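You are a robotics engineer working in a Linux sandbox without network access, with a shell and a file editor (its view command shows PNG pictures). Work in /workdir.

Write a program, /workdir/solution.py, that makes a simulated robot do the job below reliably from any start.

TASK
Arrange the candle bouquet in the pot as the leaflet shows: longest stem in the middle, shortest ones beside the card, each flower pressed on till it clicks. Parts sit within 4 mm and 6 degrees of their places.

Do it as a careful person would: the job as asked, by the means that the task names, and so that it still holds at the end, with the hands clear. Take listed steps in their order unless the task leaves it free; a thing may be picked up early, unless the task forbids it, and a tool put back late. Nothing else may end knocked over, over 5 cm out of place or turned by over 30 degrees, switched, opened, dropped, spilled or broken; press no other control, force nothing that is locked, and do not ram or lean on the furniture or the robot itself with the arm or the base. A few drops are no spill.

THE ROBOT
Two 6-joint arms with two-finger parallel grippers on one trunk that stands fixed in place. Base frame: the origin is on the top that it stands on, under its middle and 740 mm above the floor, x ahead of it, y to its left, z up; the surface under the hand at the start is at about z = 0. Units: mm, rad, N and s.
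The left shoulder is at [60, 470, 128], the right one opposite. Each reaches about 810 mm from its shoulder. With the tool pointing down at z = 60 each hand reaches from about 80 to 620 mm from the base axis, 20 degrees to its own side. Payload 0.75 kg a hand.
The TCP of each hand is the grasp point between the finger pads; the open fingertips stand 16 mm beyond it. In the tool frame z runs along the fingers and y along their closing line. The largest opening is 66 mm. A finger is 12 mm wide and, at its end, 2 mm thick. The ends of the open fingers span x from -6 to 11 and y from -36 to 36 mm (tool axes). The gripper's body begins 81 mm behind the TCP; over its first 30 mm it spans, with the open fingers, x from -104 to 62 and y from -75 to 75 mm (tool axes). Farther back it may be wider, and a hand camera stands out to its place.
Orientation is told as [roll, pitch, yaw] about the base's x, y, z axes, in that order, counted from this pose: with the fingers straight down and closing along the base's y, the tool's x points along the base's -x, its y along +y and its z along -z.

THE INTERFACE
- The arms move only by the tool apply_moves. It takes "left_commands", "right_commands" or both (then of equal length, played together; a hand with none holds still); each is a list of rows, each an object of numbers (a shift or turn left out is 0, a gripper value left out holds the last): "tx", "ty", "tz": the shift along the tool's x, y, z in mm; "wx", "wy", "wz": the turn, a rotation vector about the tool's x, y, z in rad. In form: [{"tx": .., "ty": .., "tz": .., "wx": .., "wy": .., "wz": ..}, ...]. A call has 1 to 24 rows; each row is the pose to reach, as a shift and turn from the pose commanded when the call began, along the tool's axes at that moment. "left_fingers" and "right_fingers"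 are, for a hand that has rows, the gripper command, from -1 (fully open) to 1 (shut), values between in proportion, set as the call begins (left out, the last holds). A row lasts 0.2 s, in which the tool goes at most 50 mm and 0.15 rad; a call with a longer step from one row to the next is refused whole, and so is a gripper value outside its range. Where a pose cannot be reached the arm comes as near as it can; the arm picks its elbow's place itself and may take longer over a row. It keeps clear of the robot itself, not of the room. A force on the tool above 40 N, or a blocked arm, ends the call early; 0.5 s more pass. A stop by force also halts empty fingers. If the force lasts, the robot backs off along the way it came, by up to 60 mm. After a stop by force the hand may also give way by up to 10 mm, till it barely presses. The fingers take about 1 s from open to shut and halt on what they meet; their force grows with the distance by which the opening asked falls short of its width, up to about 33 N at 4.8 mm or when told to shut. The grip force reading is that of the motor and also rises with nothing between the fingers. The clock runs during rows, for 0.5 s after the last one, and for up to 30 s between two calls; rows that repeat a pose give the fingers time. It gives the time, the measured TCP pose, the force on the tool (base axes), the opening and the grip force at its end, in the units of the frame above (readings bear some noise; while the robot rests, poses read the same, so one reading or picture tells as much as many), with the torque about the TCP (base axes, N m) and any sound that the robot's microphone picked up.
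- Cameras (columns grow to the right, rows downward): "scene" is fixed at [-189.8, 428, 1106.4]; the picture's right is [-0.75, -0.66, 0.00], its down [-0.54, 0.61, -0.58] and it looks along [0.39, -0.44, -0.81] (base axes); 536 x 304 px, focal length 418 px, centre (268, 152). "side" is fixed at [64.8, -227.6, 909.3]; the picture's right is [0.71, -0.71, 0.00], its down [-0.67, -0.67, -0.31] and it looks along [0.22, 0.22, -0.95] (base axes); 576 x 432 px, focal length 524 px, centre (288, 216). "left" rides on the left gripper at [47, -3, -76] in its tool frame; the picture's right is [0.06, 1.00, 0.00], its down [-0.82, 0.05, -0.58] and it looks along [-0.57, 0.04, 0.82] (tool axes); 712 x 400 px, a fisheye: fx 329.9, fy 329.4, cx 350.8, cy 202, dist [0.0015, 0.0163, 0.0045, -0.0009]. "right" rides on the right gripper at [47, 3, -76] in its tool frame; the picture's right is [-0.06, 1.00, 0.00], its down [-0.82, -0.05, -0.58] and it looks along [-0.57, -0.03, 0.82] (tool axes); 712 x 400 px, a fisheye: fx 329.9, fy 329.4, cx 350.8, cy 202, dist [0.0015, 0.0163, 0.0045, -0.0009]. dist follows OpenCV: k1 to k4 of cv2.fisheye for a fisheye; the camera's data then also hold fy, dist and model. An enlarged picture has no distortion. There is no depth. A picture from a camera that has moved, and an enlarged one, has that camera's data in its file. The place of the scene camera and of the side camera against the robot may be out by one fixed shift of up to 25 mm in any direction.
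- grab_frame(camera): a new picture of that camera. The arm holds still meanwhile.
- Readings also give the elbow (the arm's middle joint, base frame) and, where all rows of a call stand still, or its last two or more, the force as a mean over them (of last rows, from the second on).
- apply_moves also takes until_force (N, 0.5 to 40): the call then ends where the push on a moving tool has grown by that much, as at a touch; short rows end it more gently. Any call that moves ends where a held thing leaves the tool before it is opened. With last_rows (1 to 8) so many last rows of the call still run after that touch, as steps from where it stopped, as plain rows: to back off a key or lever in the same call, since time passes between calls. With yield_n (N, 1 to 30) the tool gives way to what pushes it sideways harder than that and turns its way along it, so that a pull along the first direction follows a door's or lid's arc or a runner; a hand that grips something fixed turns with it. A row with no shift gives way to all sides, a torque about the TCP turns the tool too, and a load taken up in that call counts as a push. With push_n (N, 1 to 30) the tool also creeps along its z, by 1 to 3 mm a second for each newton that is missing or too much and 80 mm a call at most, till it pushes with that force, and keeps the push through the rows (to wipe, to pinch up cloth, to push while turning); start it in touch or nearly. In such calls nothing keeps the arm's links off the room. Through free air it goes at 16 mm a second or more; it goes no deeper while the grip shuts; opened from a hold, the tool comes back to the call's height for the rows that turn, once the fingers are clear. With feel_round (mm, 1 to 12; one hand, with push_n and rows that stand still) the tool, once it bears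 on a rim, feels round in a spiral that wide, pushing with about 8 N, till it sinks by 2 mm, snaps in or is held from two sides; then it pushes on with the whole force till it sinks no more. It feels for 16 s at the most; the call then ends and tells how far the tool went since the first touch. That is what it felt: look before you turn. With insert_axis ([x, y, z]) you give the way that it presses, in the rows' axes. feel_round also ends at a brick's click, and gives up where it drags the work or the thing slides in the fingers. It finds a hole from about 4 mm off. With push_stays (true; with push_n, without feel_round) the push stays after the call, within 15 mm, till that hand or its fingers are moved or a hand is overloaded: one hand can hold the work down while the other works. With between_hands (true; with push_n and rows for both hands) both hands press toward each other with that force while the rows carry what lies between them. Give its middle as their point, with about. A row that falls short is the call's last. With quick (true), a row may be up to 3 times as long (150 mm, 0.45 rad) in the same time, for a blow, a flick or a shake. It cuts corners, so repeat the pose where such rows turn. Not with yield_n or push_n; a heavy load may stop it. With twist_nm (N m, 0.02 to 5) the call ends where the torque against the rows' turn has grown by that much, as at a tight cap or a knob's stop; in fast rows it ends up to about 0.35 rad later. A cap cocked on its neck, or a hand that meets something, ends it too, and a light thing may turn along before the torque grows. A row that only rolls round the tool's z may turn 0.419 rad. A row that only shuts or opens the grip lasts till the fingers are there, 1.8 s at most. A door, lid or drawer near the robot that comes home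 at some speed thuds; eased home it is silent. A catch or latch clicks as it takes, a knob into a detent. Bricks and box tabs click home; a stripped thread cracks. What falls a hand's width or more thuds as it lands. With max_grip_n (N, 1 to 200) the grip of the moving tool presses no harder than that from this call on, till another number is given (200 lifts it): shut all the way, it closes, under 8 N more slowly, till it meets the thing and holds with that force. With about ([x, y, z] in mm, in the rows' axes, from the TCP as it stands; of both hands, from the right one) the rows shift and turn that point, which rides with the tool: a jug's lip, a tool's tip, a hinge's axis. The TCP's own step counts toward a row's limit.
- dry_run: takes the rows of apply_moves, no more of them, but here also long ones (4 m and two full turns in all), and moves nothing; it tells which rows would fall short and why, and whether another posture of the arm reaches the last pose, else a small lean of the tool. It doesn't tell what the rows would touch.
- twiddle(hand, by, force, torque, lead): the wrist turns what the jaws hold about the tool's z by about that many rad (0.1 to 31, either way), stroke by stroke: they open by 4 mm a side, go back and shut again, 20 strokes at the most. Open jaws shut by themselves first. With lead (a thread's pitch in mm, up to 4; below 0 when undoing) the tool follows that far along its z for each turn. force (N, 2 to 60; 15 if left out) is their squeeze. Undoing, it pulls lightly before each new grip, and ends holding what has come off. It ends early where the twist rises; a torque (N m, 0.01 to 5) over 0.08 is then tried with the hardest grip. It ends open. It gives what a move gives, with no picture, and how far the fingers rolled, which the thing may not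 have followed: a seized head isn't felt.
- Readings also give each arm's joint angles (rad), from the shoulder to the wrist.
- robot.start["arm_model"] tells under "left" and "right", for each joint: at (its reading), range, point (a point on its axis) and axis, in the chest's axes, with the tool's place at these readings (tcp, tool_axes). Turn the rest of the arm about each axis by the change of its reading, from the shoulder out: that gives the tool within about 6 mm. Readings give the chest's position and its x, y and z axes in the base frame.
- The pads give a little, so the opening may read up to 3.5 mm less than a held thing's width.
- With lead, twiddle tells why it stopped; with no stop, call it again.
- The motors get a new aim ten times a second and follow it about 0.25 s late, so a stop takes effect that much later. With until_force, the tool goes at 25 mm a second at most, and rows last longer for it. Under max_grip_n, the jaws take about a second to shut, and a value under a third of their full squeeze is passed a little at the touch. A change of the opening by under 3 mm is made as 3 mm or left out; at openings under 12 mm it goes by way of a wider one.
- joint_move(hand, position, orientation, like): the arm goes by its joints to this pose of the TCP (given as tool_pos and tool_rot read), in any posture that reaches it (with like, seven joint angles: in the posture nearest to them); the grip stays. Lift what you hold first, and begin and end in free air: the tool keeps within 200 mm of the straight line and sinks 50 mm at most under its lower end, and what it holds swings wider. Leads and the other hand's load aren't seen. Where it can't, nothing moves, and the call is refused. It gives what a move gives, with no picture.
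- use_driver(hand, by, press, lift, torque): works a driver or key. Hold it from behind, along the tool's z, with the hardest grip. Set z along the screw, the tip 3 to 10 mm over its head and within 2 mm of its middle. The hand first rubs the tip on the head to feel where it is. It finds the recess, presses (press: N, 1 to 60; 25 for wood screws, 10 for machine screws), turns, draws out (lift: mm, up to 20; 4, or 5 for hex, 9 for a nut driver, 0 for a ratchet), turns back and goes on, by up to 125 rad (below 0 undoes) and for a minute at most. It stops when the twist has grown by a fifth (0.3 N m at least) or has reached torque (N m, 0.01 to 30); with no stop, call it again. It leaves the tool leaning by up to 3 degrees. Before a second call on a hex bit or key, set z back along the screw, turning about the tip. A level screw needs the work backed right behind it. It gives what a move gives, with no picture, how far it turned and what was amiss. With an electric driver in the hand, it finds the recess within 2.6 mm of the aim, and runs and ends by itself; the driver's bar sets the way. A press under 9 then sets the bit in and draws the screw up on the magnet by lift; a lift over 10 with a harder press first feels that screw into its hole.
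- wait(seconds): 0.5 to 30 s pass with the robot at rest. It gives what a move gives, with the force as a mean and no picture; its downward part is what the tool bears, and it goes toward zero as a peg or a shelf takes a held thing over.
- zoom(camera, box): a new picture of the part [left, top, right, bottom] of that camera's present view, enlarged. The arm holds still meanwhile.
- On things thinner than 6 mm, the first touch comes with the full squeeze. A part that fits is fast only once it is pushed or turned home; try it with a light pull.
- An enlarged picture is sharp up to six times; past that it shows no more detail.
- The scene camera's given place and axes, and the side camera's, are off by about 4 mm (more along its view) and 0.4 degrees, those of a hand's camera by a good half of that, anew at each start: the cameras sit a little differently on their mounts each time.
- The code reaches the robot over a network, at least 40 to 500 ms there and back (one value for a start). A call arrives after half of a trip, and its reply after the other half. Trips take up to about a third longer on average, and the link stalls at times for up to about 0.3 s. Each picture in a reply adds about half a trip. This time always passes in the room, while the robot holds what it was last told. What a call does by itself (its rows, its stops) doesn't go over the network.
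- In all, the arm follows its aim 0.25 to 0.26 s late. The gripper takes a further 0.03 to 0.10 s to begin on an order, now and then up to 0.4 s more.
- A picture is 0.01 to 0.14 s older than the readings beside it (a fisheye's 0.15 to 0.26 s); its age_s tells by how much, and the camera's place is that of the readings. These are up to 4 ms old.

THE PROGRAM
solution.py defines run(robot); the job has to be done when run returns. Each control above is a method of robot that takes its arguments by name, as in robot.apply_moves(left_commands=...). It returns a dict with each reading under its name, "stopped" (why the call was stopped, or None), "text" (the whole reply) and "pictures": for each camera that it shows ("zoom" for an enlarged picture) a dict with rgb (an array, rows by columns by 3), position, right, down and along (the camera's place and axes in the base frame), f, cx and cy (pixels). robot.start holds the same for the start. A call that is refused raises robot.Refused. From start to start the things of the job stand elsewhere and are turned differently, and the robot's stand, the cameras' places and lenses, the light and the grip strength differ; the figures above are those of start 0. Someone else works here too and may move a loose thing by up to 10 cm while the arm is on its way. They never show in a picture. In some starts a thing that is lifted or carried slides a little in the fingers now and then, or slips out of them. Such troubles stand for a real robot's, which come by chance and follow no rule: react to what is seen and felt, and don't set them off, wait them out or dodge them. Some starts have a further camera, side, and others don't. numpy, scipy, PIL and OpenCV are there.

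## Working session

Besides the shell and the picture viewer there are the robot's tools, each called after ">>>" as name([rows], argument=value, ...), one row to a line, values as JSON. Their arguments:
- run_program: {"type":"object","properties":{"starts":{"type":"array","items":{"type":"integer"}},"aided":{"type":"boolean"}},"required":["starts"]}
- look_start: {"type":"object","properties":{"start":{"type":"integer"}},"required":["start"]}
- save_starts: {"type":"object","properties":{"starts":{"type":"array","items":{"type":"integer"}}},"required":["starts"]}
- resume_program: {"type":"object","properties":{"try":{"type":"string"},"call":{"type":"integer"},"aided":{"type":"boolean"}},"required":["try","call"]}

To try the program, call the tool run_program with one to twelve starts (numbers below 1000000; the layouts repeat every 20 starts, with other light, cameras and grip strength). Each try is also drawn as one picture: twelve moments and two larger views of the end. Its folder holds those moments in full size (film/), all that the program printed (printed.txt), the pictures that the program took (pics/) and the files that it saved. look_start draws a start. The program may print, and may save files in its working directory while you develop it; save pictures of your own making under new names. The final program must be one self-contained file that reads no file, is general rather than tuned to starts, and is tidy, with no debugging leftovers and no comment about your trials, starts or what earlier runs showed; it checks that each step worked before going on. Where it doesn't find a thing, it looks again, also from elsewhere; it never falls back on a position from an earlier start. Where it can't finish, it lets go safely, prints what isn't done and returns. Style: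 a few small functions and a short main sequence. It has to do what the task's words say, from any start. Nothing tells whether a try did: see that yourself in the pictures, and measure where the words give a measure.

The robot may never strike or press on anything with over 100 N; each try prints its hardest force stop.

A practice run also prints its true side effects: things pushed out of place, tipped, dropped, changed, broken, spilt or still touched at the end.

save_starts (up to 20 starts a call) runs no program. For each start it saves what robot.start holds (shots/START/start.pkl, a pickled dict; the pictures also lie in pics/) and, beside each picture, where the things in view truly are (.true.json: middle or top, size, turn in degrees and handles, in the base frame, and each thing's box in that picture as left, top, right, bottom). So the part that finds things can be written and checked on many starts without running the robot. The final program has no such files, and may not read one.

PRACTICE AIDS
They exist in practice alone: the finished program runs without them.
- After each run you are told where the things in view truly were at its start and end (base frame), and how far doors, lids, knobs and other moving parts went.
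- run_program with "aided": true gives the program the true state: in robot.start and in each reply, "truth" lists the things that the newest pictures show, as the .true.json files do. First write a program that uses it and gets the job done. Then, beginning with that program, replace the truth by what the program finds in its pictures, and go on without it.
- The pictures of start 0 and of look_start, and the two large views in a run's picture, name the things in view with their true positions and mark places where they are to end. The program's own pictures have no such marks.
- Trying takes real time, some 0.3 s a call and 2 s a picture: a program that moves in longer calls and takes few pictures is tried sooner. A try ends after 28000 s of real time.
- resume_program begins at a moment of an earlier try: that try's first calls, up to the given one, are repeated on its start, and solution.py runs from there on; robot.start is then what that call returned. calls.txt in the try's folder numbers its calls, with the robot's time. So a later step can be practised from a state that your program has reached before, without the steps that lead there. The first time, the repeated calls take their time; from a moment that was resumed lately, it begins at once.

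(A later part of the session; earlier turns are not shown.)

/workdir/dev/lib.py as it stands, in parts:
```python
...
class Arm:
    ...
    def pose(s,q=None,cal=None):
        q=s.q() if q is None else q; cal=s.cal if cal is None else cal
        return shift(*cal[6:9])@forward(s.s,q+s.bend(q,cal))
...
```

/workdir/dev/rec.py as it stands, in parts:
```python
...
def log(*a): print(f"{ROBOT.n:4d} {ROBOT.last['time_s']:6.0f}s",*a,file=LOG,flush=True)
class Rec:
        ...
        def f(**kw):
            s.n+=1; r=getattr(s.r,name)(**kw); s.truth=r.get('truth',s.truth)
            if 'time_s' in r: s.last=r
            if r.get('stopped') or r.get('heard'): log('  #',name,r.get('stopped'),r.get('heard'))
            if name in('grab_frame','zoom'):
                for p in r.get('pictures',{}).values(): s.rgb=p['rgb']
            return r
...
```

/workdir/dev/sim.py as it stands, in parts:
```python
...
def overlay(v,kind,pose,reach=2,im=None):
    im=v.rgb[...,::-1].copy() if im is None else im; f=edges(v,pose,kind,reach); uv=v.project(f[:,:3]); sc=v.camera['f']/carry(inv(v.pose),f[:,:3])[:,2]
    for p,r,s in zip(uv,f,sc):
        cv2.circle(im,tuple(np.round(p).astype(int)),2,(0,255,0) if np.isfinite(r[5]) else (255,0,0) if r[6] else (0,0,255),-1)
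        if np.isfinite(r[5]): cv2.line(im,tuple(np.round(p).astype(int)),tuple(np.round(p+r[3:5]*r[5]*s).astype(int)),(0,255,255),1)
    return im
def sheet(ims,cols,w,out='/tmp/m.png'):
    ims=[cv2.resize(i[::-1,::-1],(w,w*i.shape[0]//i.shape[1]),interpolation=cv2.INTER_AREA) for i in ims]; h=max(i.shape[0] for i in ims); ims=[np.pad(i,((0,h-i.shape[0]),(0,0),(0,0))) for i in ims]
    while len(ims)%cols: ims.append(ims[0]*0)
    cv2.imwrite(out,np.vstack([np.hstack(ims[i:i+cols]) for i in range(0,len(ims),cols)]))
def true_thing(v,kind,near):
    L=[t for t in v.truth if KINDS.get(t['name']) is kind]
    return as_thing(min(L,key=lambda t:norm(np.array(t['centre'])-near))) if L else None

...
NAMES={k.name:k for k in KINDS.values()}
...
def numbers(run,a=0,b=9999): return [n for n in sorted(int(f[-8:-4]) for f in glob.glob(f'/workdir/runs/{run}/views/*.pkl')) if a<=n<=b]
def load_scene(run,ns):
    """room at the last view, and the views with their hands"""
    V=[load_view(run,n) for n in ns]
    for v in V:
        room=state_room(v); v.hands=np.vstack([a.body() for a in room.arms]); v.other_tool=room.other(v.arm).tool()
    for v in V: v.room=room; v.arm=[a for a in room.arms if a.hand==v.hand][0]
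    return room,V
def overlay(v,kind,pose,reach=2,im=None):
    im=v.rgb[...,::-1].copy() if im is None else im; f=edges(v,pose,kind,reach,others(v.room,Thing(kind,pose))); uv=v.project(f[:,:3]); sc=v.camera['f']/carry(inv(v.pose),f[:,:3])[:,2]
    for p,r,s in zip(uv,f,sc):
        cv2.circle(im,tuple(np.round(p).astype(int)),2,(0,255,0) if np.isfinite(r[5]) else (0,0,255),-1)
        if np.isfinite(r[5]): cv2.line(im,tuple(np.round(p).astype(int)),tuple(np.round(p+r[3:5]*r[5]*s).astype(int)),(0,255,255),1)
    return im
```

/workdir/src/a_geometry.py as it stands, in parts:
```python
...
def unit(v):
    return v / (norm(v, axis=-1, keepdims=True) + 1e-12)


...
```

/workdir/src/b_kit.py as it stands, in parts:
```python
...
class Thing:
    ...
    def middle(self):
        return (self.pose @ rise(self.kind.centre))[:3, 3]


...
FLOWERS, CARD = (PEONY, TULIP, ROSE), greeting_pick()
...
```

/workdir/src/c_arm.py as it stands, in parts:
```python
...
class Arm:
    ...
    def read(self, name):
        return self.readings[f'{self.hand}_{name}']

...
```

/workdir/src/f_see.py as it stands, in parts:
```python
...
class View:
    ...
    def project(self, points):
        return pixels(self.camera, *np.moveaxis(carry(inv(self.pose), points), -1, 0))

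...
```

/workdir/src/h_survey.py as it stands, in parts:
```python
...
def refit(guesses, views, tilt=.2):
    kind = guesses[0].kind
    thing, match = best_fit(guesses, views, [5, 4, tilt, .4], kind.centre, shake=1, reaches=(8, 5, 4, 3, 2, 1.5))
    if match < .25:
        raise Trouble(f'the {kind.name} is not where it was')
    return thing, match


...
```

```bash
cd /workdir; for s in 0 3 5 10; do echo "== $s"; ./lg 017_start$s | grep -v "^[0-9]* # .*snap" | cut -c1-118; done
```

```text
== 0
102 PLAN long [401.0 187.8 84.4 y106 t1.6](406 184 86 y-89 t2) left merit 5.9 tilt 45 z 69 w 7 0 
173 CHECK 0 1.8 mm 0.7 deg true 0.1 t0
185 PLAN mediu[402.3 131.1 65.8 y-113 t0.3](407 126 67 y-88 t0) right merit 5.6 tilt 55 z 68 w 7 1 
187 TROUBLE no free way for the right arm ['work', 'take', 'seize', 'approach', 'travel']
239 PLAN mediu[401.3 129.7 65.4 y-6 t1.3](407 126 67 y-88 t0) right merit 5.9 tilt 45 z 69 w 7 1 
303 CHECK 1 1.5 mm 0.3 deg true 0.9 t0
315 PLAN mediu[340.4 184.1 65.5 y-13 t0.5](345 179 67 y-89 t0) left merit 6.0 tilt 45 z 57 w 7 2 
375 CHECK 2 1.3 mm 0.5 deg true 0.8 t0
388 PLAN short[280.2 181.6 46.9 y3 t0.4](285 178 48 y-89 t0) left merit 5.8 tilt 55 z 42 w 7 3 
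454 CHECK 3 0.5 mm 0.3 deg true 0.8 t0
466 PLAN short[341.6 125.8 47.1 y-2 t0.3](347 123 48 y-88 t0) left merit 4.0 tilt 55 z 48 w 7 4 
489 TROUBLE refused: it found no way there; nothing moved ['hover', 'approach', 'travel', 'swing', 'call']
531 CHECK 4 0.5 mm 0.3 deg true 1.0 t0
542 PLAN peony[400.3 -162.7 21.8 y-2 t0.0](404 -167 20 y164 t0) right merit 7.2 tilt 30 z 26 w 47 5 
628 CHECK 5 4.8 mm 0.1 deg true 5.0 t2
641 PLAN tulip[326.5 -141.0 25.4 y2 t0.0](331 -144 23 y-78 t0) left merit 6.5 tilt 40 z 20 w 33 7 
668 TROUBLE refused: it found no way there; nothing moved ['hover', 'approach', 'travel', 'swing', 'call']
669 TROUBLE refused: it found no way there; nothing moved ['approach', 'travel', 'swing', 'swing', 'call']
672 TROUBLE refused: it found no way there; nothing moved ['approach', 'travel', 'swing', 'swing', 'call']
735 CHECK 7 1.2 mm 0.1 deg true 0.9 t0
749 PLAN tulip[315.1 -240.0 18.9 y161 t88.0](317 -242 17 y-21 t90) right merit 7.1 tilt 30 z 21 w 33 6 
773 TROUBLE refused: it found no way there; nothing moved ['hover', 'approach', 'travel', 'swing', 'call']
774 TROUBLE refused: it found no way there; nothing moved ['approach', 'travel', 'swing', 'swing', 'call']
776 TROUBLE refused: it found no way there; nothing moved ['travel', 'swing', 'swing', 'swing', 'call']
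835 CHECK 6 1.2 mm 0.0 deg true 0.5 t0
848 PLAN rose[256.2 -56.9 17.4 y1 t0.0](262 -60 19 y-150 t0) left merit 7.0 tilt 30 z 24 w 38 9 
898 TROUBLE the rose does not go onto its peg ['attempt', 'arrange', 'work', 'deliver', 'press_on']
910 TROUBLE no free way for the right arm ['arrange', 'survey', 'sweep', 'turn_to', 'travel']
922 TROUBLE no free way for the right arm ['arrange', 'survey', 'sweep', 'turn_to', 'travel']
988 PLAN rose[160.8 125.7 18.6 y3 t0.0](166 122 19 y170 t0) right merit 7.0 tilt 30 z 24 w 38 8 
1070 CHECK 8 1.3 mm 0.0 deg true 0.9 t0
1084 PLAN rose[153.3 -51.1 17.2 y2 t0.0](158 -53 19 y8 t0) left merit 7.0 tilt 30 z 24 w 38 9 
1162 CHECK 9 0.7 mm 0.0 deg true 0.9 t0
1174 PLAN greet[281.1 124.8 37.0 y92 t0.9](286 122 38 y-89 t0) left merit 4.5 tilt 60 z 56 w 42 10 
1233 CHECK 10 0.5 mm 0.5 deg true 0.4 t0
1235 END 11
== 3
103 PLAN long [290.3 195.3 84.5 y10 t2.0](288 196 86 y-69 t2) left merit 6.1 tilt 45 z 81 w 7 0 
166 CHECK 0 1.4 mm 0.6 deg true 0.2 t0
179 PLAN mediu[310.1 142.4 65.2 y-111 t0.9](309 142 67 y-68 t0) left merit 6.0 tilt 45 z 51 w 7 1 
244 CHECK 1 1.7 mm 0.1 deg true 0.8 t0
256 PLAN mediu[232.8 172.9 65.2 y-5 t1.1](231 173 67 y-68 t0) left merit 6.2 tilt 45 z 51 w 7 2 
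317 CHECK 2 1.5 mm 0.5 deg true 0.7 t1
330 PLAN short[175.7 149.3 47.3 y-42 t1.0](175 151 48 y-67 t0) left merit 6.1 tilt 45 z 43 w 7 3 
390 CHECK 3 0.5 mm 0.8 deg true 0.0 t0
402 PLAN short[252.6 119.5 47.3 y-3 t2.2](251 122 48 y-67 t0) left merit 6.1 tilt 45 z 43 w 7 4 
463 CHECK 4 0.3 mm 0.2 deg true 0.1 t0
474 PLAN peony[361.9 -159.8 20.2 y-3 t0.0](359 -159 20 y-134 t0) right merit 7.1 tilt 30 z 26 w 47 5 
499 TROUBLE no free way for the left arm ['measure', 'two_views', 'look', 'turn_to', 'travel']
531 TROUBLE no free way for the left arm ['arrange', 'survey', 'sweep', 'turn_to', 'travel']
562 TROUBLE no free way for the left arm ['arrange', 'survey', 'sweep', 'turn_to', 'travel']
592 TROUBLE no free way for the left arm ['arrange', 'survey', 'sweep', 'turn_to', 'travel']
687 CHECK 5 4.9 mm 0.1 deg true 4.4 t2
702 PLAN tulip[262.5 -229.3 16.8 y-113 t90.0](261 -229 17 y69 t90) right merit 5.0 tilt 30 z 21 w 33 7 RELAY [ 128.7 -
725 TROUBLE refused: it found no way there; nothing moved ['hover', 'approach', 'travel', 'swing', 'call']
726 TROUBLE refused: it found no way there; nothing moved ['approach', 'travel', 'swing', 'swing', 'call']
729 TROUBLE refused: it found no way there; nothing moved ['approach', 'travel', 'swing', 'swing', 'call']
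754 PLAN tulip[126.3 -203.3 23.5 y5 t0.0](123 -203 23 y-76 t0) left merit 7.1 tilt 30 z 25 w 33 7 
840 CHECK 7 3.2 mm 0.0 deg true 3.9 t2
855 PLAN tulip[229.5 -80.8 17.6 y-12 t89.4](227 -81 17 y168 t90) right merit 6.0 tilt 60 z 18 w 33 6 
923 CHECK 6 1.3 mm 0.0 deg true 0.9 t0
937 PLAN rose[74.1 -100.6 17.9 y-7 t0.0](71 -99 19 y-24 t0) left merit 7.0 tilt 30 z 24 w 38 9 
1014 CHECK 9 0.4 mm 0.0 deg true 1.0 t1
1030 PLAN rose[158.9 -96.5 18.1 y40 t74.1](157 -96 19 y-111 t0) right merit 7.0 tilt 30 z 20 w 38 8 
1101 TROUBLE the rose does not go onto its peg ['attempt', 'arrange', 'work', 'deliver', 'press_on']
1168 TROUBLE refused: it found no way there; nothing moved ['hover', 'approach', 'travel', 'swing', 'call']
1209 TROUBLE the rose does not come into line ['attempt', 'arrange', 'work', 'deliver', 'line_up']
1291 TROUBLE refused: it found no way there; nothing moved ['hover', 'approach', 'travel', 'swing', 'call']
1293 TROUBLE refused: it found no way there; nothing moved ['approach', 'travel', 'swing', 'swing', 'call']
1294 TROUBLE refused: it found no way there; nothing moved ['travel', 'swing', 'swing', 'swing', 'call']
1297 TROUBLE refused: it found no way there; nothing moved ['travel', 'swing', 'swing', 'swing', 'call']
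1317 TROUBLE the rose is not in the hand as it was ['arrange', 'work', 'deliver', 'line_up', 'measure']
1320 TROUBLE refused: it found no way there; nothing moved ['survey', 'park', 'travel', 'swing', 'call']
1321 TROUBLE refused: it found no way there; nothing moved ['park', 'travel', 'swing', 'swing', 'call']
1381 TROUBLE the rose is not where it was ['attempt', 'arrange', 'work', 'inspect', 'watch']
1431 PLAN rose[177.0 -157.3 18.4 y-5 t0.0](174 -156 19 y50 t0) right merit 7.0 tilt 30 z 24 w 38 8 
1499 CHECK 8 0.5 mm 0.1 deg true 1.1 t1
1510 PLAN greet[196.0 98.0 37.7 y113 t2.0](195 100 38 y-67 t0) left merit 4.9 tilt 60 z 62 w 42 10 
1534 TROUBLE refused: it found no way there; nothing moved ['hover', 'approach', 'travel', 'swing', 'call']
1536 TROUBLE refused: it found no way there; nothing moved ['approach', 'travel', 'swing', 'swing', 'call']
1537 TROUBLE refused: it found no way there; nothing moved ['travel', 'swing', 'swing', 'swing', 'call']
1577 CHECK 10 0.6 mm 0.6 deg true 0.4 t0
1578 END 11
== 5
107 PLAN long [400.7 204.7 84.6 y75 t2.1](395 209 86 y-105 t2) left merit 6.1 tilt 45 z 81 w 7 0 
167 CHECK 0 1.5 mm 0.6 deg true 1.0 t0
180 PLAN mediu[386.7 149.1 65.5 y169 t0.9](380 153 67 y-104 t0) left merit 6.0 tilt 45 z 51 w 7 1 
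246 CHECK 1 1.1 mm 0.3 deg true 0.8 t0
259 PLAN mediu[341.5 219.0 65.4 y-4 t0.7](335 222 67 y-104 t0) left merit 6.1 tilt 45 z 57 w 7 2 
317 CHECK 2 1.4 mm 0.4 deg true 0.7 t0
329 PLAN short[328.4 165.5 47.4 y-99 t4.8](321 168 48 y-104 t0) left merit 6.1 tilt 45 z 43 w 7 3 
386 CHECK 3 0.6 mm 0.5 deg true 0.0 t0
398 PLAN short[283.9 231.7 47.0 y1 t0.6](277 235 48 y-104 t0) left merit 5.5 tilt 45 z 43 w 7 4 
462 CHECK 4 0.5 mm 0.1 deg true 0.1 t0
474 PLAN peony[478.8 -113.2 22.1 y3 t0.0](475 -108 20 y104 t0) right merit 7.2 tilt 30 z 26 w 47 5 
569 CHECK 5 1.4 mm 0.0 deg true 1.4 t0
585 PLAN tulip[297.9 -218.8 17.0 y-179 t90.2](295 -217 17 y3 t90) right merit 5.1 tilt 30 z 21 w 33 7 RELAY [265.7 -96
610 TROUBLE refused: it found no way there; nothing moved ['hover', 'approach', 'travel', 'swing', 'call']
611 TROUBLE refused: it found no way there; nothing moved ['approach', 'travel', 'swing', 'swing', 'call']
614 TROUBLE refused: it found no way there; nothing moved ['approach', 'travel', 'swing', 'swing', 'call']
643 PLAN tulip[265.1 -94.2 23.4 y143 t106.8](262 -93 23 y-83 t0) left merit 6.4 tilt 50 z 19 w 33 7 
666 TROUBLE refused: it found no way there; nothing moved ['hover', 'approach', 'travel', 'swing', 'call']
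669 TROUBLE refused: it found no way there; nothing moved ['hover', 'approach', 'travel', 'swing', 'call']
680 TROUBLE the tulip is not in the hand as it was ['arrange', 'work', 'deliver', 'line_up', 'measure']
682 TROUBLE refused: it found no way there; nothing moved ['survey', 'park', 'travel', 'swing', 'call']
694 TROUBLE no free way for the right arm ['arrange', 'survey', 'sweep', 'turn_to', 'travel']
741 TROUBLE refused: it found no way there; nothing moved ['hover', 'approach', 'travel', 'swing', 'call']
750 TROUBLE the tulip is not in the hand as it was ['arrange', 'work', 'deliver', 'line_up', 'measure']
752 TROUBLE refused: it found no way there; nothing moved ['survey', 'park', 'travel', 'swing', 'call']
765 TROUBLE no free way for the right arm ['arrange', 'survey', 'sweep', 'turn_to', 'travel']
777 TROUBLE no free way for the right arm ['arrange', 'survey', 'sweep', 'turn_to', 'travel']
790 TROUBLE no free way for the right arm ['arrange', 'survey', 'sweep', 'turn_to', 'travel']
802 TROUBLE no free way for the right arm ['arrange', 'survey', 'sweep', 'turn_to', 'travel']
809 TROUBLE out of reach ['attempt', 'put_down', 'let_go', 'slide', 'reach']
811 END 6
== 10
103 PLAN long [389.9 238.9 82.9 y4 t1.7](390 239 86 y-81 t2) left merit 6.0 tilt 45 z 69 w 7 0 
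161 CHECK 0 2.5 mm 2.4 deg true 2.4 t2
174 PLAN mediu[397.7 185.6 66.4 y16 t0.5](398 186 67 y-79 t0) left merit 6.1 tilt 45 z 57 w 7 1 
232 CHECK 1 1.6 mm 0.1 deg true 1.1 t0
244 PLAN mediu[327.2 229.4 65.9 y7 t0.9](327 230 67 y-79 t0) left merit 6.1 tilt 45 z 57 w 7 2 
302 CHECK 2 1.1 mm 0.8 deg true 1.1 t0
314 PLAN short[267.2 217.0 47.2 y1 t0.6](268 218 48 y-78 t0) left merit 6.1 tilt 45 z 43 w 7 3 
377 CHECK 3 0.5 mm 0.4 deg true 0.5 t0
389 PLAN short[337.0 175.0 47.9 y-124 t0.5](338 175 48 y-79 t0) left merit 5.4 tilt 45 z 43 w 7 4 
450 CHECK 4 0.3 mm 0.0 deg true 1.0 t0
462 PLAN peony[425.3 -97.1 21.8 y4 t0.0](427 -95 20 y-60 t0) right merit 7.2 tilt 30 z 26 w 47 5 
560 CHECK 5 5.0 mm 0.1 deg true 4.3 t2
572 PLAN tulip[299.3 -106.6 24.4 y-4 t0.0](302 -107 23 y-89 t0) left merit 7.1 tilt 30 z 25 w 33 7 
642 CHECK 7 0.9 mm 0.1 deg true 1.1 t0
657 PLAN tulip[239.1 -149.3 16.4 y110 t88.3](240 -149 17 y-68 t90) right merit 5.6 tilt 50 z 19 w 33 6 
739 CHECK 6 1.1 mm 0.0 deg true 1.5 t0
751 PLAN rose[225.9 -80.3 18.3 y-1 t0.0](227 -80 19 y-5 t0) left merit 7.0 tilt 30 z 24 w 38 9 
821 CHECK 9 0.9 mm 0.1 deg true 1.1 t0
833 PLAN rose[157.5 -117.4 18.5 y1 t0.0](159 -118 19 y-48 t0) right merit 7.0 tilt 30 z 24 w 38 8 
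906 CHECK 8 1.7 mm 0.0 deg true 2.7 t2
918 PLAN greet[276.9 163.0 37.6 y102 t5.3](279 164 38 y-79 t0) left merit 4.1 tilt 30 z 59 w 42 10 
980 CHECK 10 0.4 mm 0.7 deg true 1.2 t0
982 END 11
```

View /workdir/runs/017_start10/film.png

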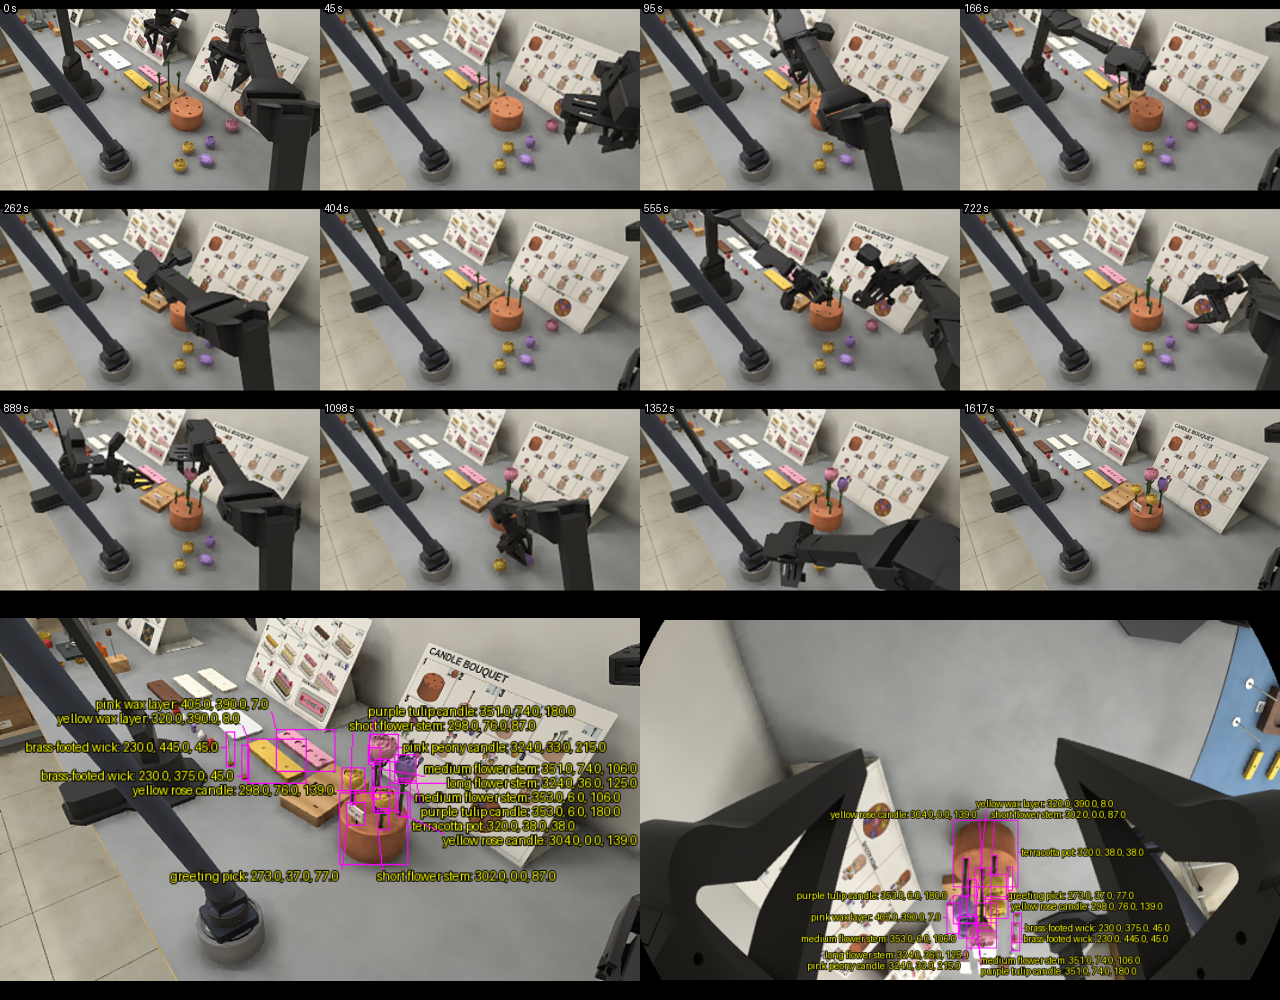

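```bash
cd /workdir && cat > /tmp/a.py <<'E'
exec(open('/workdir/dev/sim.py').read())
for run in sys.argv[1:]:
    last=None; out=[]
    for n in numbers(run):
        d=pickle.load(open(f'/workdir/runs/{run}/views/{n:04d}.pkl','rb'))
        T={t['name']:t for t in d['truth'] or []}
        if 5 in d['state']['placed'] and 'pink peony candle' in T and 'terracotta pot' in T:
            s=(tuple(int(x) for x in T['pink peony candle']['centre'][:2]),tuple(int(x) for x in T['terracotta pot']['centre'][:2]),T['pink peony candle']['tilt'])
            if s!=last: out.append(f'{n}:{s}')
            last=s
    print(run,*out)
E
python3 /tmp/a.py 017_start{0,3,5,10}; ./lg 017_start0 590 628; echo; ./lg 017_start10 515 560 | grep -v find_ag; echo; ./lg 017_start5 530 569 | grep -v find_ag;  echo; ./lg 017_start3 650 687 | grep -v find_ag
```

```text
017_start0 624:((367, -29), (368, -29), 2) 730:((366, -28), (368, -29), 2) 831:((366, -29), (368, -29), 2)
017_start3 683:((363, -18), (355, -20), 2) 786:((363, -21), (355, -20), 2) 835:((364, -20), (355, -20), 2) 882:((364, -19), (355, -20), 2) 918:((364, -20), (355, -20), 2) 1010:((365, -20), (355, -20), 2) 1174:((359, -17), (355, -20), 1) 1495:((360, -17), (355, -20), 1) 1573:((360, -16), (355, -20), 1)
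017_start5 565:((388, 37), (385, 36), 0) 676:((385, 32), (385, 36), 2)
017_start10 556:((322, 34), (319, 38), 2) 638:((323, 33), (319, 38), 2) 735:((324, 33), (320, 38), 2) 902:((324, 33), (320, 39), 2) 976:((324, 33), (320, 38), 2)
591 find_again [586, 591] long [366.5 -24.7 124.3 y-88 t0.2](371 -29 125 y-52 t0) m0.89 d [ 0.1 -0.8 0.1 0. -0.2 -0. ]
591 measure [586, 591] peony[367.5 -26.6 232.8 y-88 t0.7](372 -31 232 y-93 t4) m0.75 d [-0.1 0.1 -0.4 -0.1 0.2 0.1]
591 measure [586, 591] peony[367.5 -26.6 232.8 y-88 t1.5](372 -31 232 y-93 t4) m0.74 d [-0.4 -0.1 -0.5 -0.8 1.2 0.1]
591 corr 1.1
593 settle [-0.1 -0.1 0.3] [11.9, 12.7, 5.4]
599 lower [-0.3 0.5 1. ] [10.6, 11.3, 5.9] gap 44.5
610 # apply_moves None snap
610 lower [-2.2 1.1 15.2] [0.4, 1.2, 16.5] gap 44.5
616 creep [-0.6 0. -0.2] [-5.6, -3.3, -0.5]
616 let go right [-5.6, -3.3, -0.5] 44.5
628 check [624, 628] peony[362.2 -25.5 215.1 y-88 t0.1](367 -29 215 y-93 t2) m0.51 d [ 0.4 -4.8 -0.4 0. 0. -0.1]
628 CHECK 5 4.8 mm 0.1 deg true 5.0 t2 cpu 56

516 settle [ 0.2 0.2 -0.5] [7.0, 13.6, 4.0]
531 lower [0.5 1.2 0.9] [-3.1, -6.8, 2.1] gap 44.2
538 # apply_moves None snap
538 lower [ 0.5 0. 15.8] [-1.4, -6.2, 13.2] gap 44.2
549 creep [1.3 0.9 0.3] [5.8, 10.1, 7.7]
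549 let go right [5.8, 10.1, 7.7] 44.2
560 check [556, 560] peony[322.0 33.5 215.0 y-88 t0.1](322 34 215 y-9 t2) m0.50 d [ 5. -0.4 -0.5 0.1 -0. 0. ]
560 CHECK 5 5.0 mm 0.1 deg true 4.3 t2 cpu 56

539 lower [1. 0.9 1. ] [5.2, 7.7, 8.6] gap 44.2
546 # apply_moves None snap
546 lower [ 0.2 -0.5 16. ] [-3.6, -3.2, 10.1] gap 44.4
557 creep [-2. 1. -0.1] [0.1, 6.1, 5.0]
557 let go right [0.1, 6.1, 5.0] 44.2
569 check [565, 569] peony[392.7 33.0 215.5 y-88 t0.0](388 37 215 y159 t0) m0.50 d [-1. -0.9 -0. -0. 0. 0. ]
569 CHECK 5 1.4 mm 0.0 deg true 1.4 t0 cpu 59

653 measure [648, 653] peony[359.6 -21.7 230.2 y-87 t0.2](357 -21 230 y151 t1) m0.63 d [ 0.6 -0.3 0.1 0.1 -0.2 0. ]
653 measure [648, 653] peony[359.7 -21.8 230.5 y-87 t5.7](357 -21 230 y151 t1) m0.69 d [ 0.2 1.7 0.6 5.7 1.5 -0. ]
653 corr 0.5
655 settle [-0.3 0. -1.1] [6.5, 14.5, 3.8]
659 lower [-0.1 -0.5 1. ] [6.5, 12.4, 4.1] gap 43.9
674 # apply_moves None snap
674 lower [ 0.9 0.3 15.1] [3.7, 7.9, 27.6] gap 43.9
675 creep [ 0.3 -0.4 -0.3] [-1.8, -4.8, -3.7]
675 let go right [-1.8, -4.8, -3.7] 43.9
687 check [683, 687] peony[365.0 -17.9 215.0 y-87 t0.1](363 -18 215 y151 t2) m0.48 d [-2.8 4. -0.5 -0.1 -0. -0. ]
687 CHECK 5 4.9 mm 0.1 deg true 4.4 t2 cpu 78
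```

```bash
cd /workdir && ./lg 017_start5 628 643; ./lg 017_start3 1015 1030; cat > /tmp/b.py <<'E'
exec(open('/workdir/dev/sim.py').read())
import re
ims=[]
for run in ('017_start5','017_start3'):
    L=[l for l in open(f'/workdir/runs/{run}/log.txt') if 'best refit' in l]
    l=[l for l in L if int(l.split()[0])==(643 if run[-1]=='5' else 1030)][-1]
    ns=[int(x) for x in re.search(r'refit \[([\d, ]+)\]',l).group(1).split(',')]
    room,V=load_scene(run,ns)
    for v in V:
        t=min([t for t in room.loose if t.kind in FLOWERS],key=lambda t:norm(v.project(t.middle[None])[0]-356))
        ims.append(overlay(v,t.kind,t.pose,3))
sheet(ims,3,400)
E
python3 /tmp/b.py
```

```text
633 refit [631] tulip[267.2 -96.4 24.4 y-3 t3.3](262 -93 23 y-83 t0) m0.60 d [ 2.5 -1.4 1.2 -3. -1.7 -3.6]
639 refit [631, 637] tulip[264.8 -94.2 23.0 y142 t103.5](262 -93 23 y-83 t0) m0.62 d [ 16.8 -11.3 27.5 -119.1 38.1 92.6]
643 refit [631, 637, 643] tulip[265.1 -94.2 23.4 y143 t106.8](262 -93 23 y-83 t0) m0.45 d [-1.6 -0.4 -0.3 -0.4 3.3 2.8]
643 refit [631, 637, 643] tulip[267.5 -96.3 23.5 y-37 t77.4](262 -93 23 y-83 t0) m0.41 d [ 0. 0.3 -1.9 0.7 -0.9 2.6]
643 PLAN tulip[265.1 -94.2 23.4 y143 t106.8](262 -93 23 y-83 t0) left merit 6.4 tilt 50 z 19 w 33 7 
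1020 refit [1018] rose[156.5 -98.5 20.4 y4 t0.2](157 -96 19 y-111 t0) m0.81 d [-1.8 -0.5 4.8 0.4 -0.4 3.6]
1026 refit [1018, 1024] rose[158.9 -96.6 18.4 y57 t85.0](157 -96 19 y-111 t0) m0.72 d [ -9.7 -14.2 19.6 -42.7 76.3 43.9]
1030 refit [1018, 1024, 1030] rose[158.9 -96.5 18.1 y40 t74.1](157 -96 19 y-111 t0) m0.67 d [ 3.7 5.4 1.3 17.2 -10.5 -1.7]
1030 refit [1018, 1024, 1030] rose[158.8 -96.9 17.0 y-136 t92.0](157 -96 19 y-111 t0) m0.57 d [ -2.4 -4.1 -3.5 -12.8 2.9 -3.4]
1030 PLAN rose[158.9 -96.5 18.1 y40 t74.1](157 -96 19 y-111 t0) right merit 7.0 tilt 30 z 20 w 38 8 
```

View /tmp/m.png

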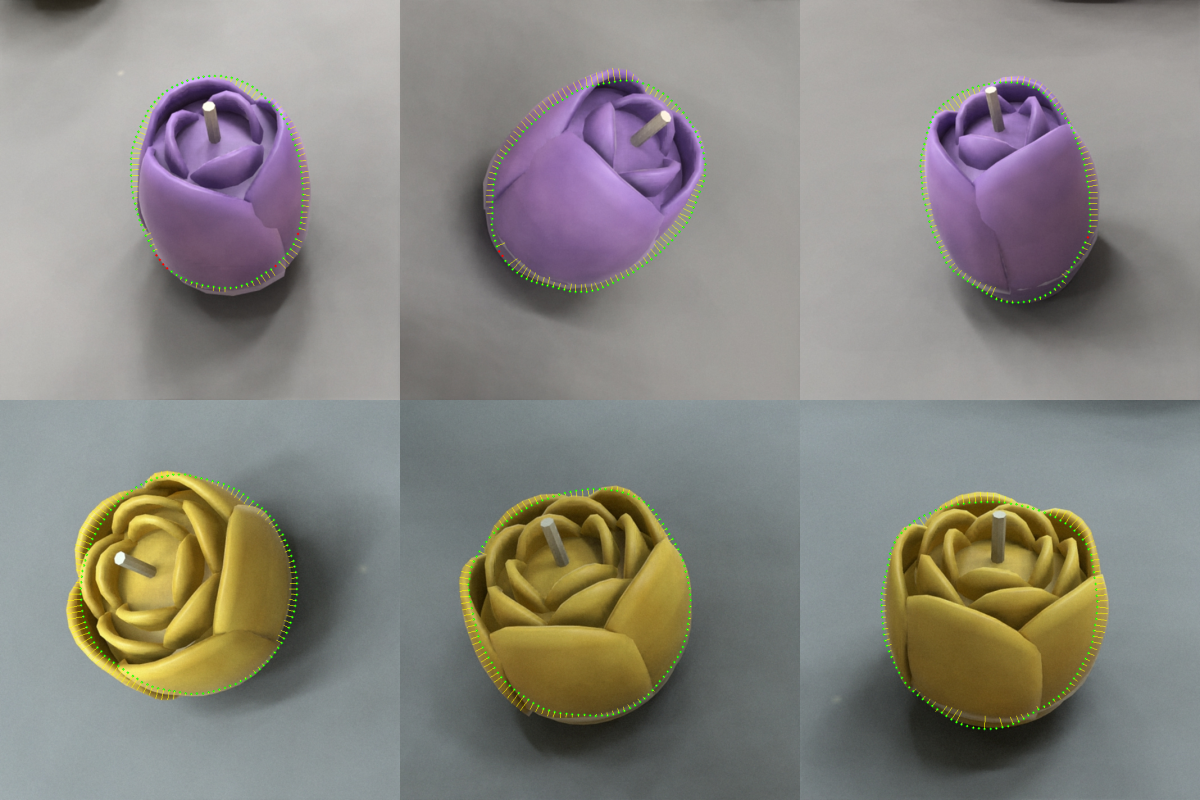

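```bash
cd /workdir && cat > /tmp/insp.py <<'E'
exec(open('/workdir/dev/sim.py').read())
import re
def cases(runs):
    for run in runs:
        last=None
        for l in open(f'/workdir/runs/{run}/log.txt'):
            m=re.search(r'best refit \[([\d, ]+)\] (\w+)\[(\S+) (\S+) (\S+) ',l)
            if m: last=m
            if 'PLAN' in l and last and last.group(2) in('peony','tulip','rose'):
                yield run,[int(x) for x in last.group(1).split(',')],NAMES[last.group(2)],np.array([float(last.group(i)) for i in(3,4,5)]); last=None
RUNS=[f'{a}_start{s}' for a in('015','017') for s in(0,3,5,10)]
WAYS=unit(np.random.default_rng(0).normal(size=(1500,3)))
def rough(v,mid):
    s=v.camera['f']/norm(v.pose[:3,3]-mid); L=v.tone[...,2]; B=lambda a,k:cv2.GaussianBlur(a,(0,0),k*s)
    R=abs(B(L,.3)-B(L,1)); uv=v.project(mid+14*WAYS).astype(np.float32)
    return cv2.remap(R,uv[None,:,0],uv[None,:,1],cv2.INTER_LINEAR)[0], WAYS@unit(v.pose[:3,3]-mid)>.55
if __name__=='__main__':
  for run,ns,kind,c in cases(RUNS):
    room,V=load_scene(run,ns); t=true_thing(V[-1],kind,c); a=t.pose[:3,2]
    g=min([x for x in room.loose if x.kind is kind],key=lambda x:norm(x.middle-c))
    mid=refit([g],V)[0].middle
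    R=[rough(v,mid) for v in V]
    def lev(ax):
        m=[r[f&(WAYS@ax>.8)] for r,f in R]; m=np.concatenate(m); return '%3.0f(%3d)'%(1e3*np.minimum(m,.1).mean() if len(m) else 0,len(m))
    side=np.concatenate([r[f&(WAYS@a<.4)] for r,f in R])
    print(run[1:3],run[9:],ns[0],kind.name[:4],'lying' if a[2]<.5 else 'stand','top',lev(a),'foot',lev(-a),'up',lev(np.array([0,0,1])),'side %.0f'%(1e3*np.minimum(side,.1).mean()))
E
python3 /tmp/insp.py
```

```text
15 3 594 peon stand top  52(190) foot   0(  0) up  52(190) side 45
15 3 691 tuli lying top  13(104) foot   0(  0) up   4(258) side 12
15 5 466 peon stand top  57(182) foot   0(  0) up  57(182) side 33
15 5 821 tuli lying top  41(124) foot  37(101) up   5(220) side 16
15 5 868 tuli lying top  31(193) foot  31( 24) up   4(229) side 21
15 10 444 peon stand top  56(157) foot   0(  0) up  56(157) side 38
15 10 526 tuli stand top  56(163) foot   0(  0) up  56(163) side 7
17 0 534 peon stand top  49(168) foot   0(  0) up  49(168) side 41
17 0 632 tuli stand top  51(173) foot   0(  0) up  51(173) side 5
17 0 738 tuli lying top   4( 64) foot  55(102) up   5(234) side 20
17 0 840 rose stand top  56(178) foot   0(  0) up  56(178) side 12
17 0 980 rose stand top  55(213) foot   0(  0) up  55(213) side 29
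17 0 1076 rose stand top  60(208) foot   0(  0) up  60(208) side 20
17 3 466 peon stand top  56(178) foot   0(  0) up  56(178) side 41
17 3 691 tuli lying top   3(  5) foot  42(116) up   3(271) side 16
17 3 746 tuli stand top  58(214) foot   0(  0) up  58(214) side 6
17 3 843 tuli lying top   9( 67) foot  43( 94) up   4(237) side 16
17 3 928 rose stand top  55(181) foot   0(  0) up  55(181) side 15
17 3 1018 rose stand top  56(301) foot   0(  0) up  56(301) side 20
17 3 1423 rose stand top  53(189) foot   0(  0) up  53(189) side 17
17 5 466 peon stand top  52(189) foot   0(  0) up  52(189) side 50
17 5 574 tuli lying top   5( 31) foot  25( 45) up   3(305) side 13
17 5 631 tuli stand top  56(301) foot   0(  0) up  56(301) side 8
17 10 454 peon stand top  59(168) foot   0(  0) up  59(168) side 36
17 10 564 tuli stand top  61(193) foot   0(  0) up  61(193) side 8
17 10 646 tuli lying top   4( 59) foot   9( 21) up   6(290) side 9
17 10 743 rose stand top  61(198) foot   0(  0) up  61(198) side 21
17 10 825 rose stand top  56(188) foot   0(  0) up  56(188) side 19
```

```bash
cd /workdir && cat > /tmp/b.py <<'E'
exec(open('/tmp/insp.py').read().split("if __name__")[0])
ims=[]
for run,ns,kind,c in cases(['015_start5','017_start10']):
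    if ns[0] not in (821,646): continue
    room,V=load_scene(run,ns); g=min([x for x in room.loose if x.kind is kind],key=lambda x:norm(x.middle-c)); f=refit([g],V)[0]
    ims+=[overlay(v,kind,f.pose,3)[100:-100,100:-100] for v in V]
sheet(ims,3,300)
E
python3 /tmp/b.py; ./lg 017_start0 865 898 | grep -v "find_again" | cut -c1-140
```

```text
870 took gap 36.3 [1.0, -2.4, -4.5]
880 measure [875, 880] rose[341.6 13.8 165.7 y-87 t0.8](348 9 165 y162 t1) m0.49 d [-1.1 0.3 -0.1 0. -0. 0.1]
880 measure [875, 880] rose[342.6 14.6 165.8 y-87 t6.6](348 9 165 y162 t1) m0.61 d [-3.4 2.7 0.1 4.3 4.6 -0.1]
880 corr 5.5
881 settle [-1. -0.1 2.1] [-0.9, 0.1, 3.1]
889 measure [884, 889] rose[340.9 14.0 153.2 y-88 t0.0](346 9 153 y162 t7) m0.54 d [ 0.1 0.8 -0.7 -0. 0. 0.1]
889 measure [884, 889] rose[340.9 14.3 153.3 y-88 t2.4](346 9 153 y162 t7) m0.56 d [-0.4 0.1 -0.6 -2.3 0.9 0. ]
889 corr 1.3
892 settle [-0. -0.4 1.1] [-0.1, -0.2, 2.1]
898 lower [ 0.5 -0.4 7.2] [2.6, -3.8, 14.0] gap 36.3
898 TROUBLE the rose does not go onto its peg ['attempt', 'arrange', 'work', 'deliver', 'press_on']
```

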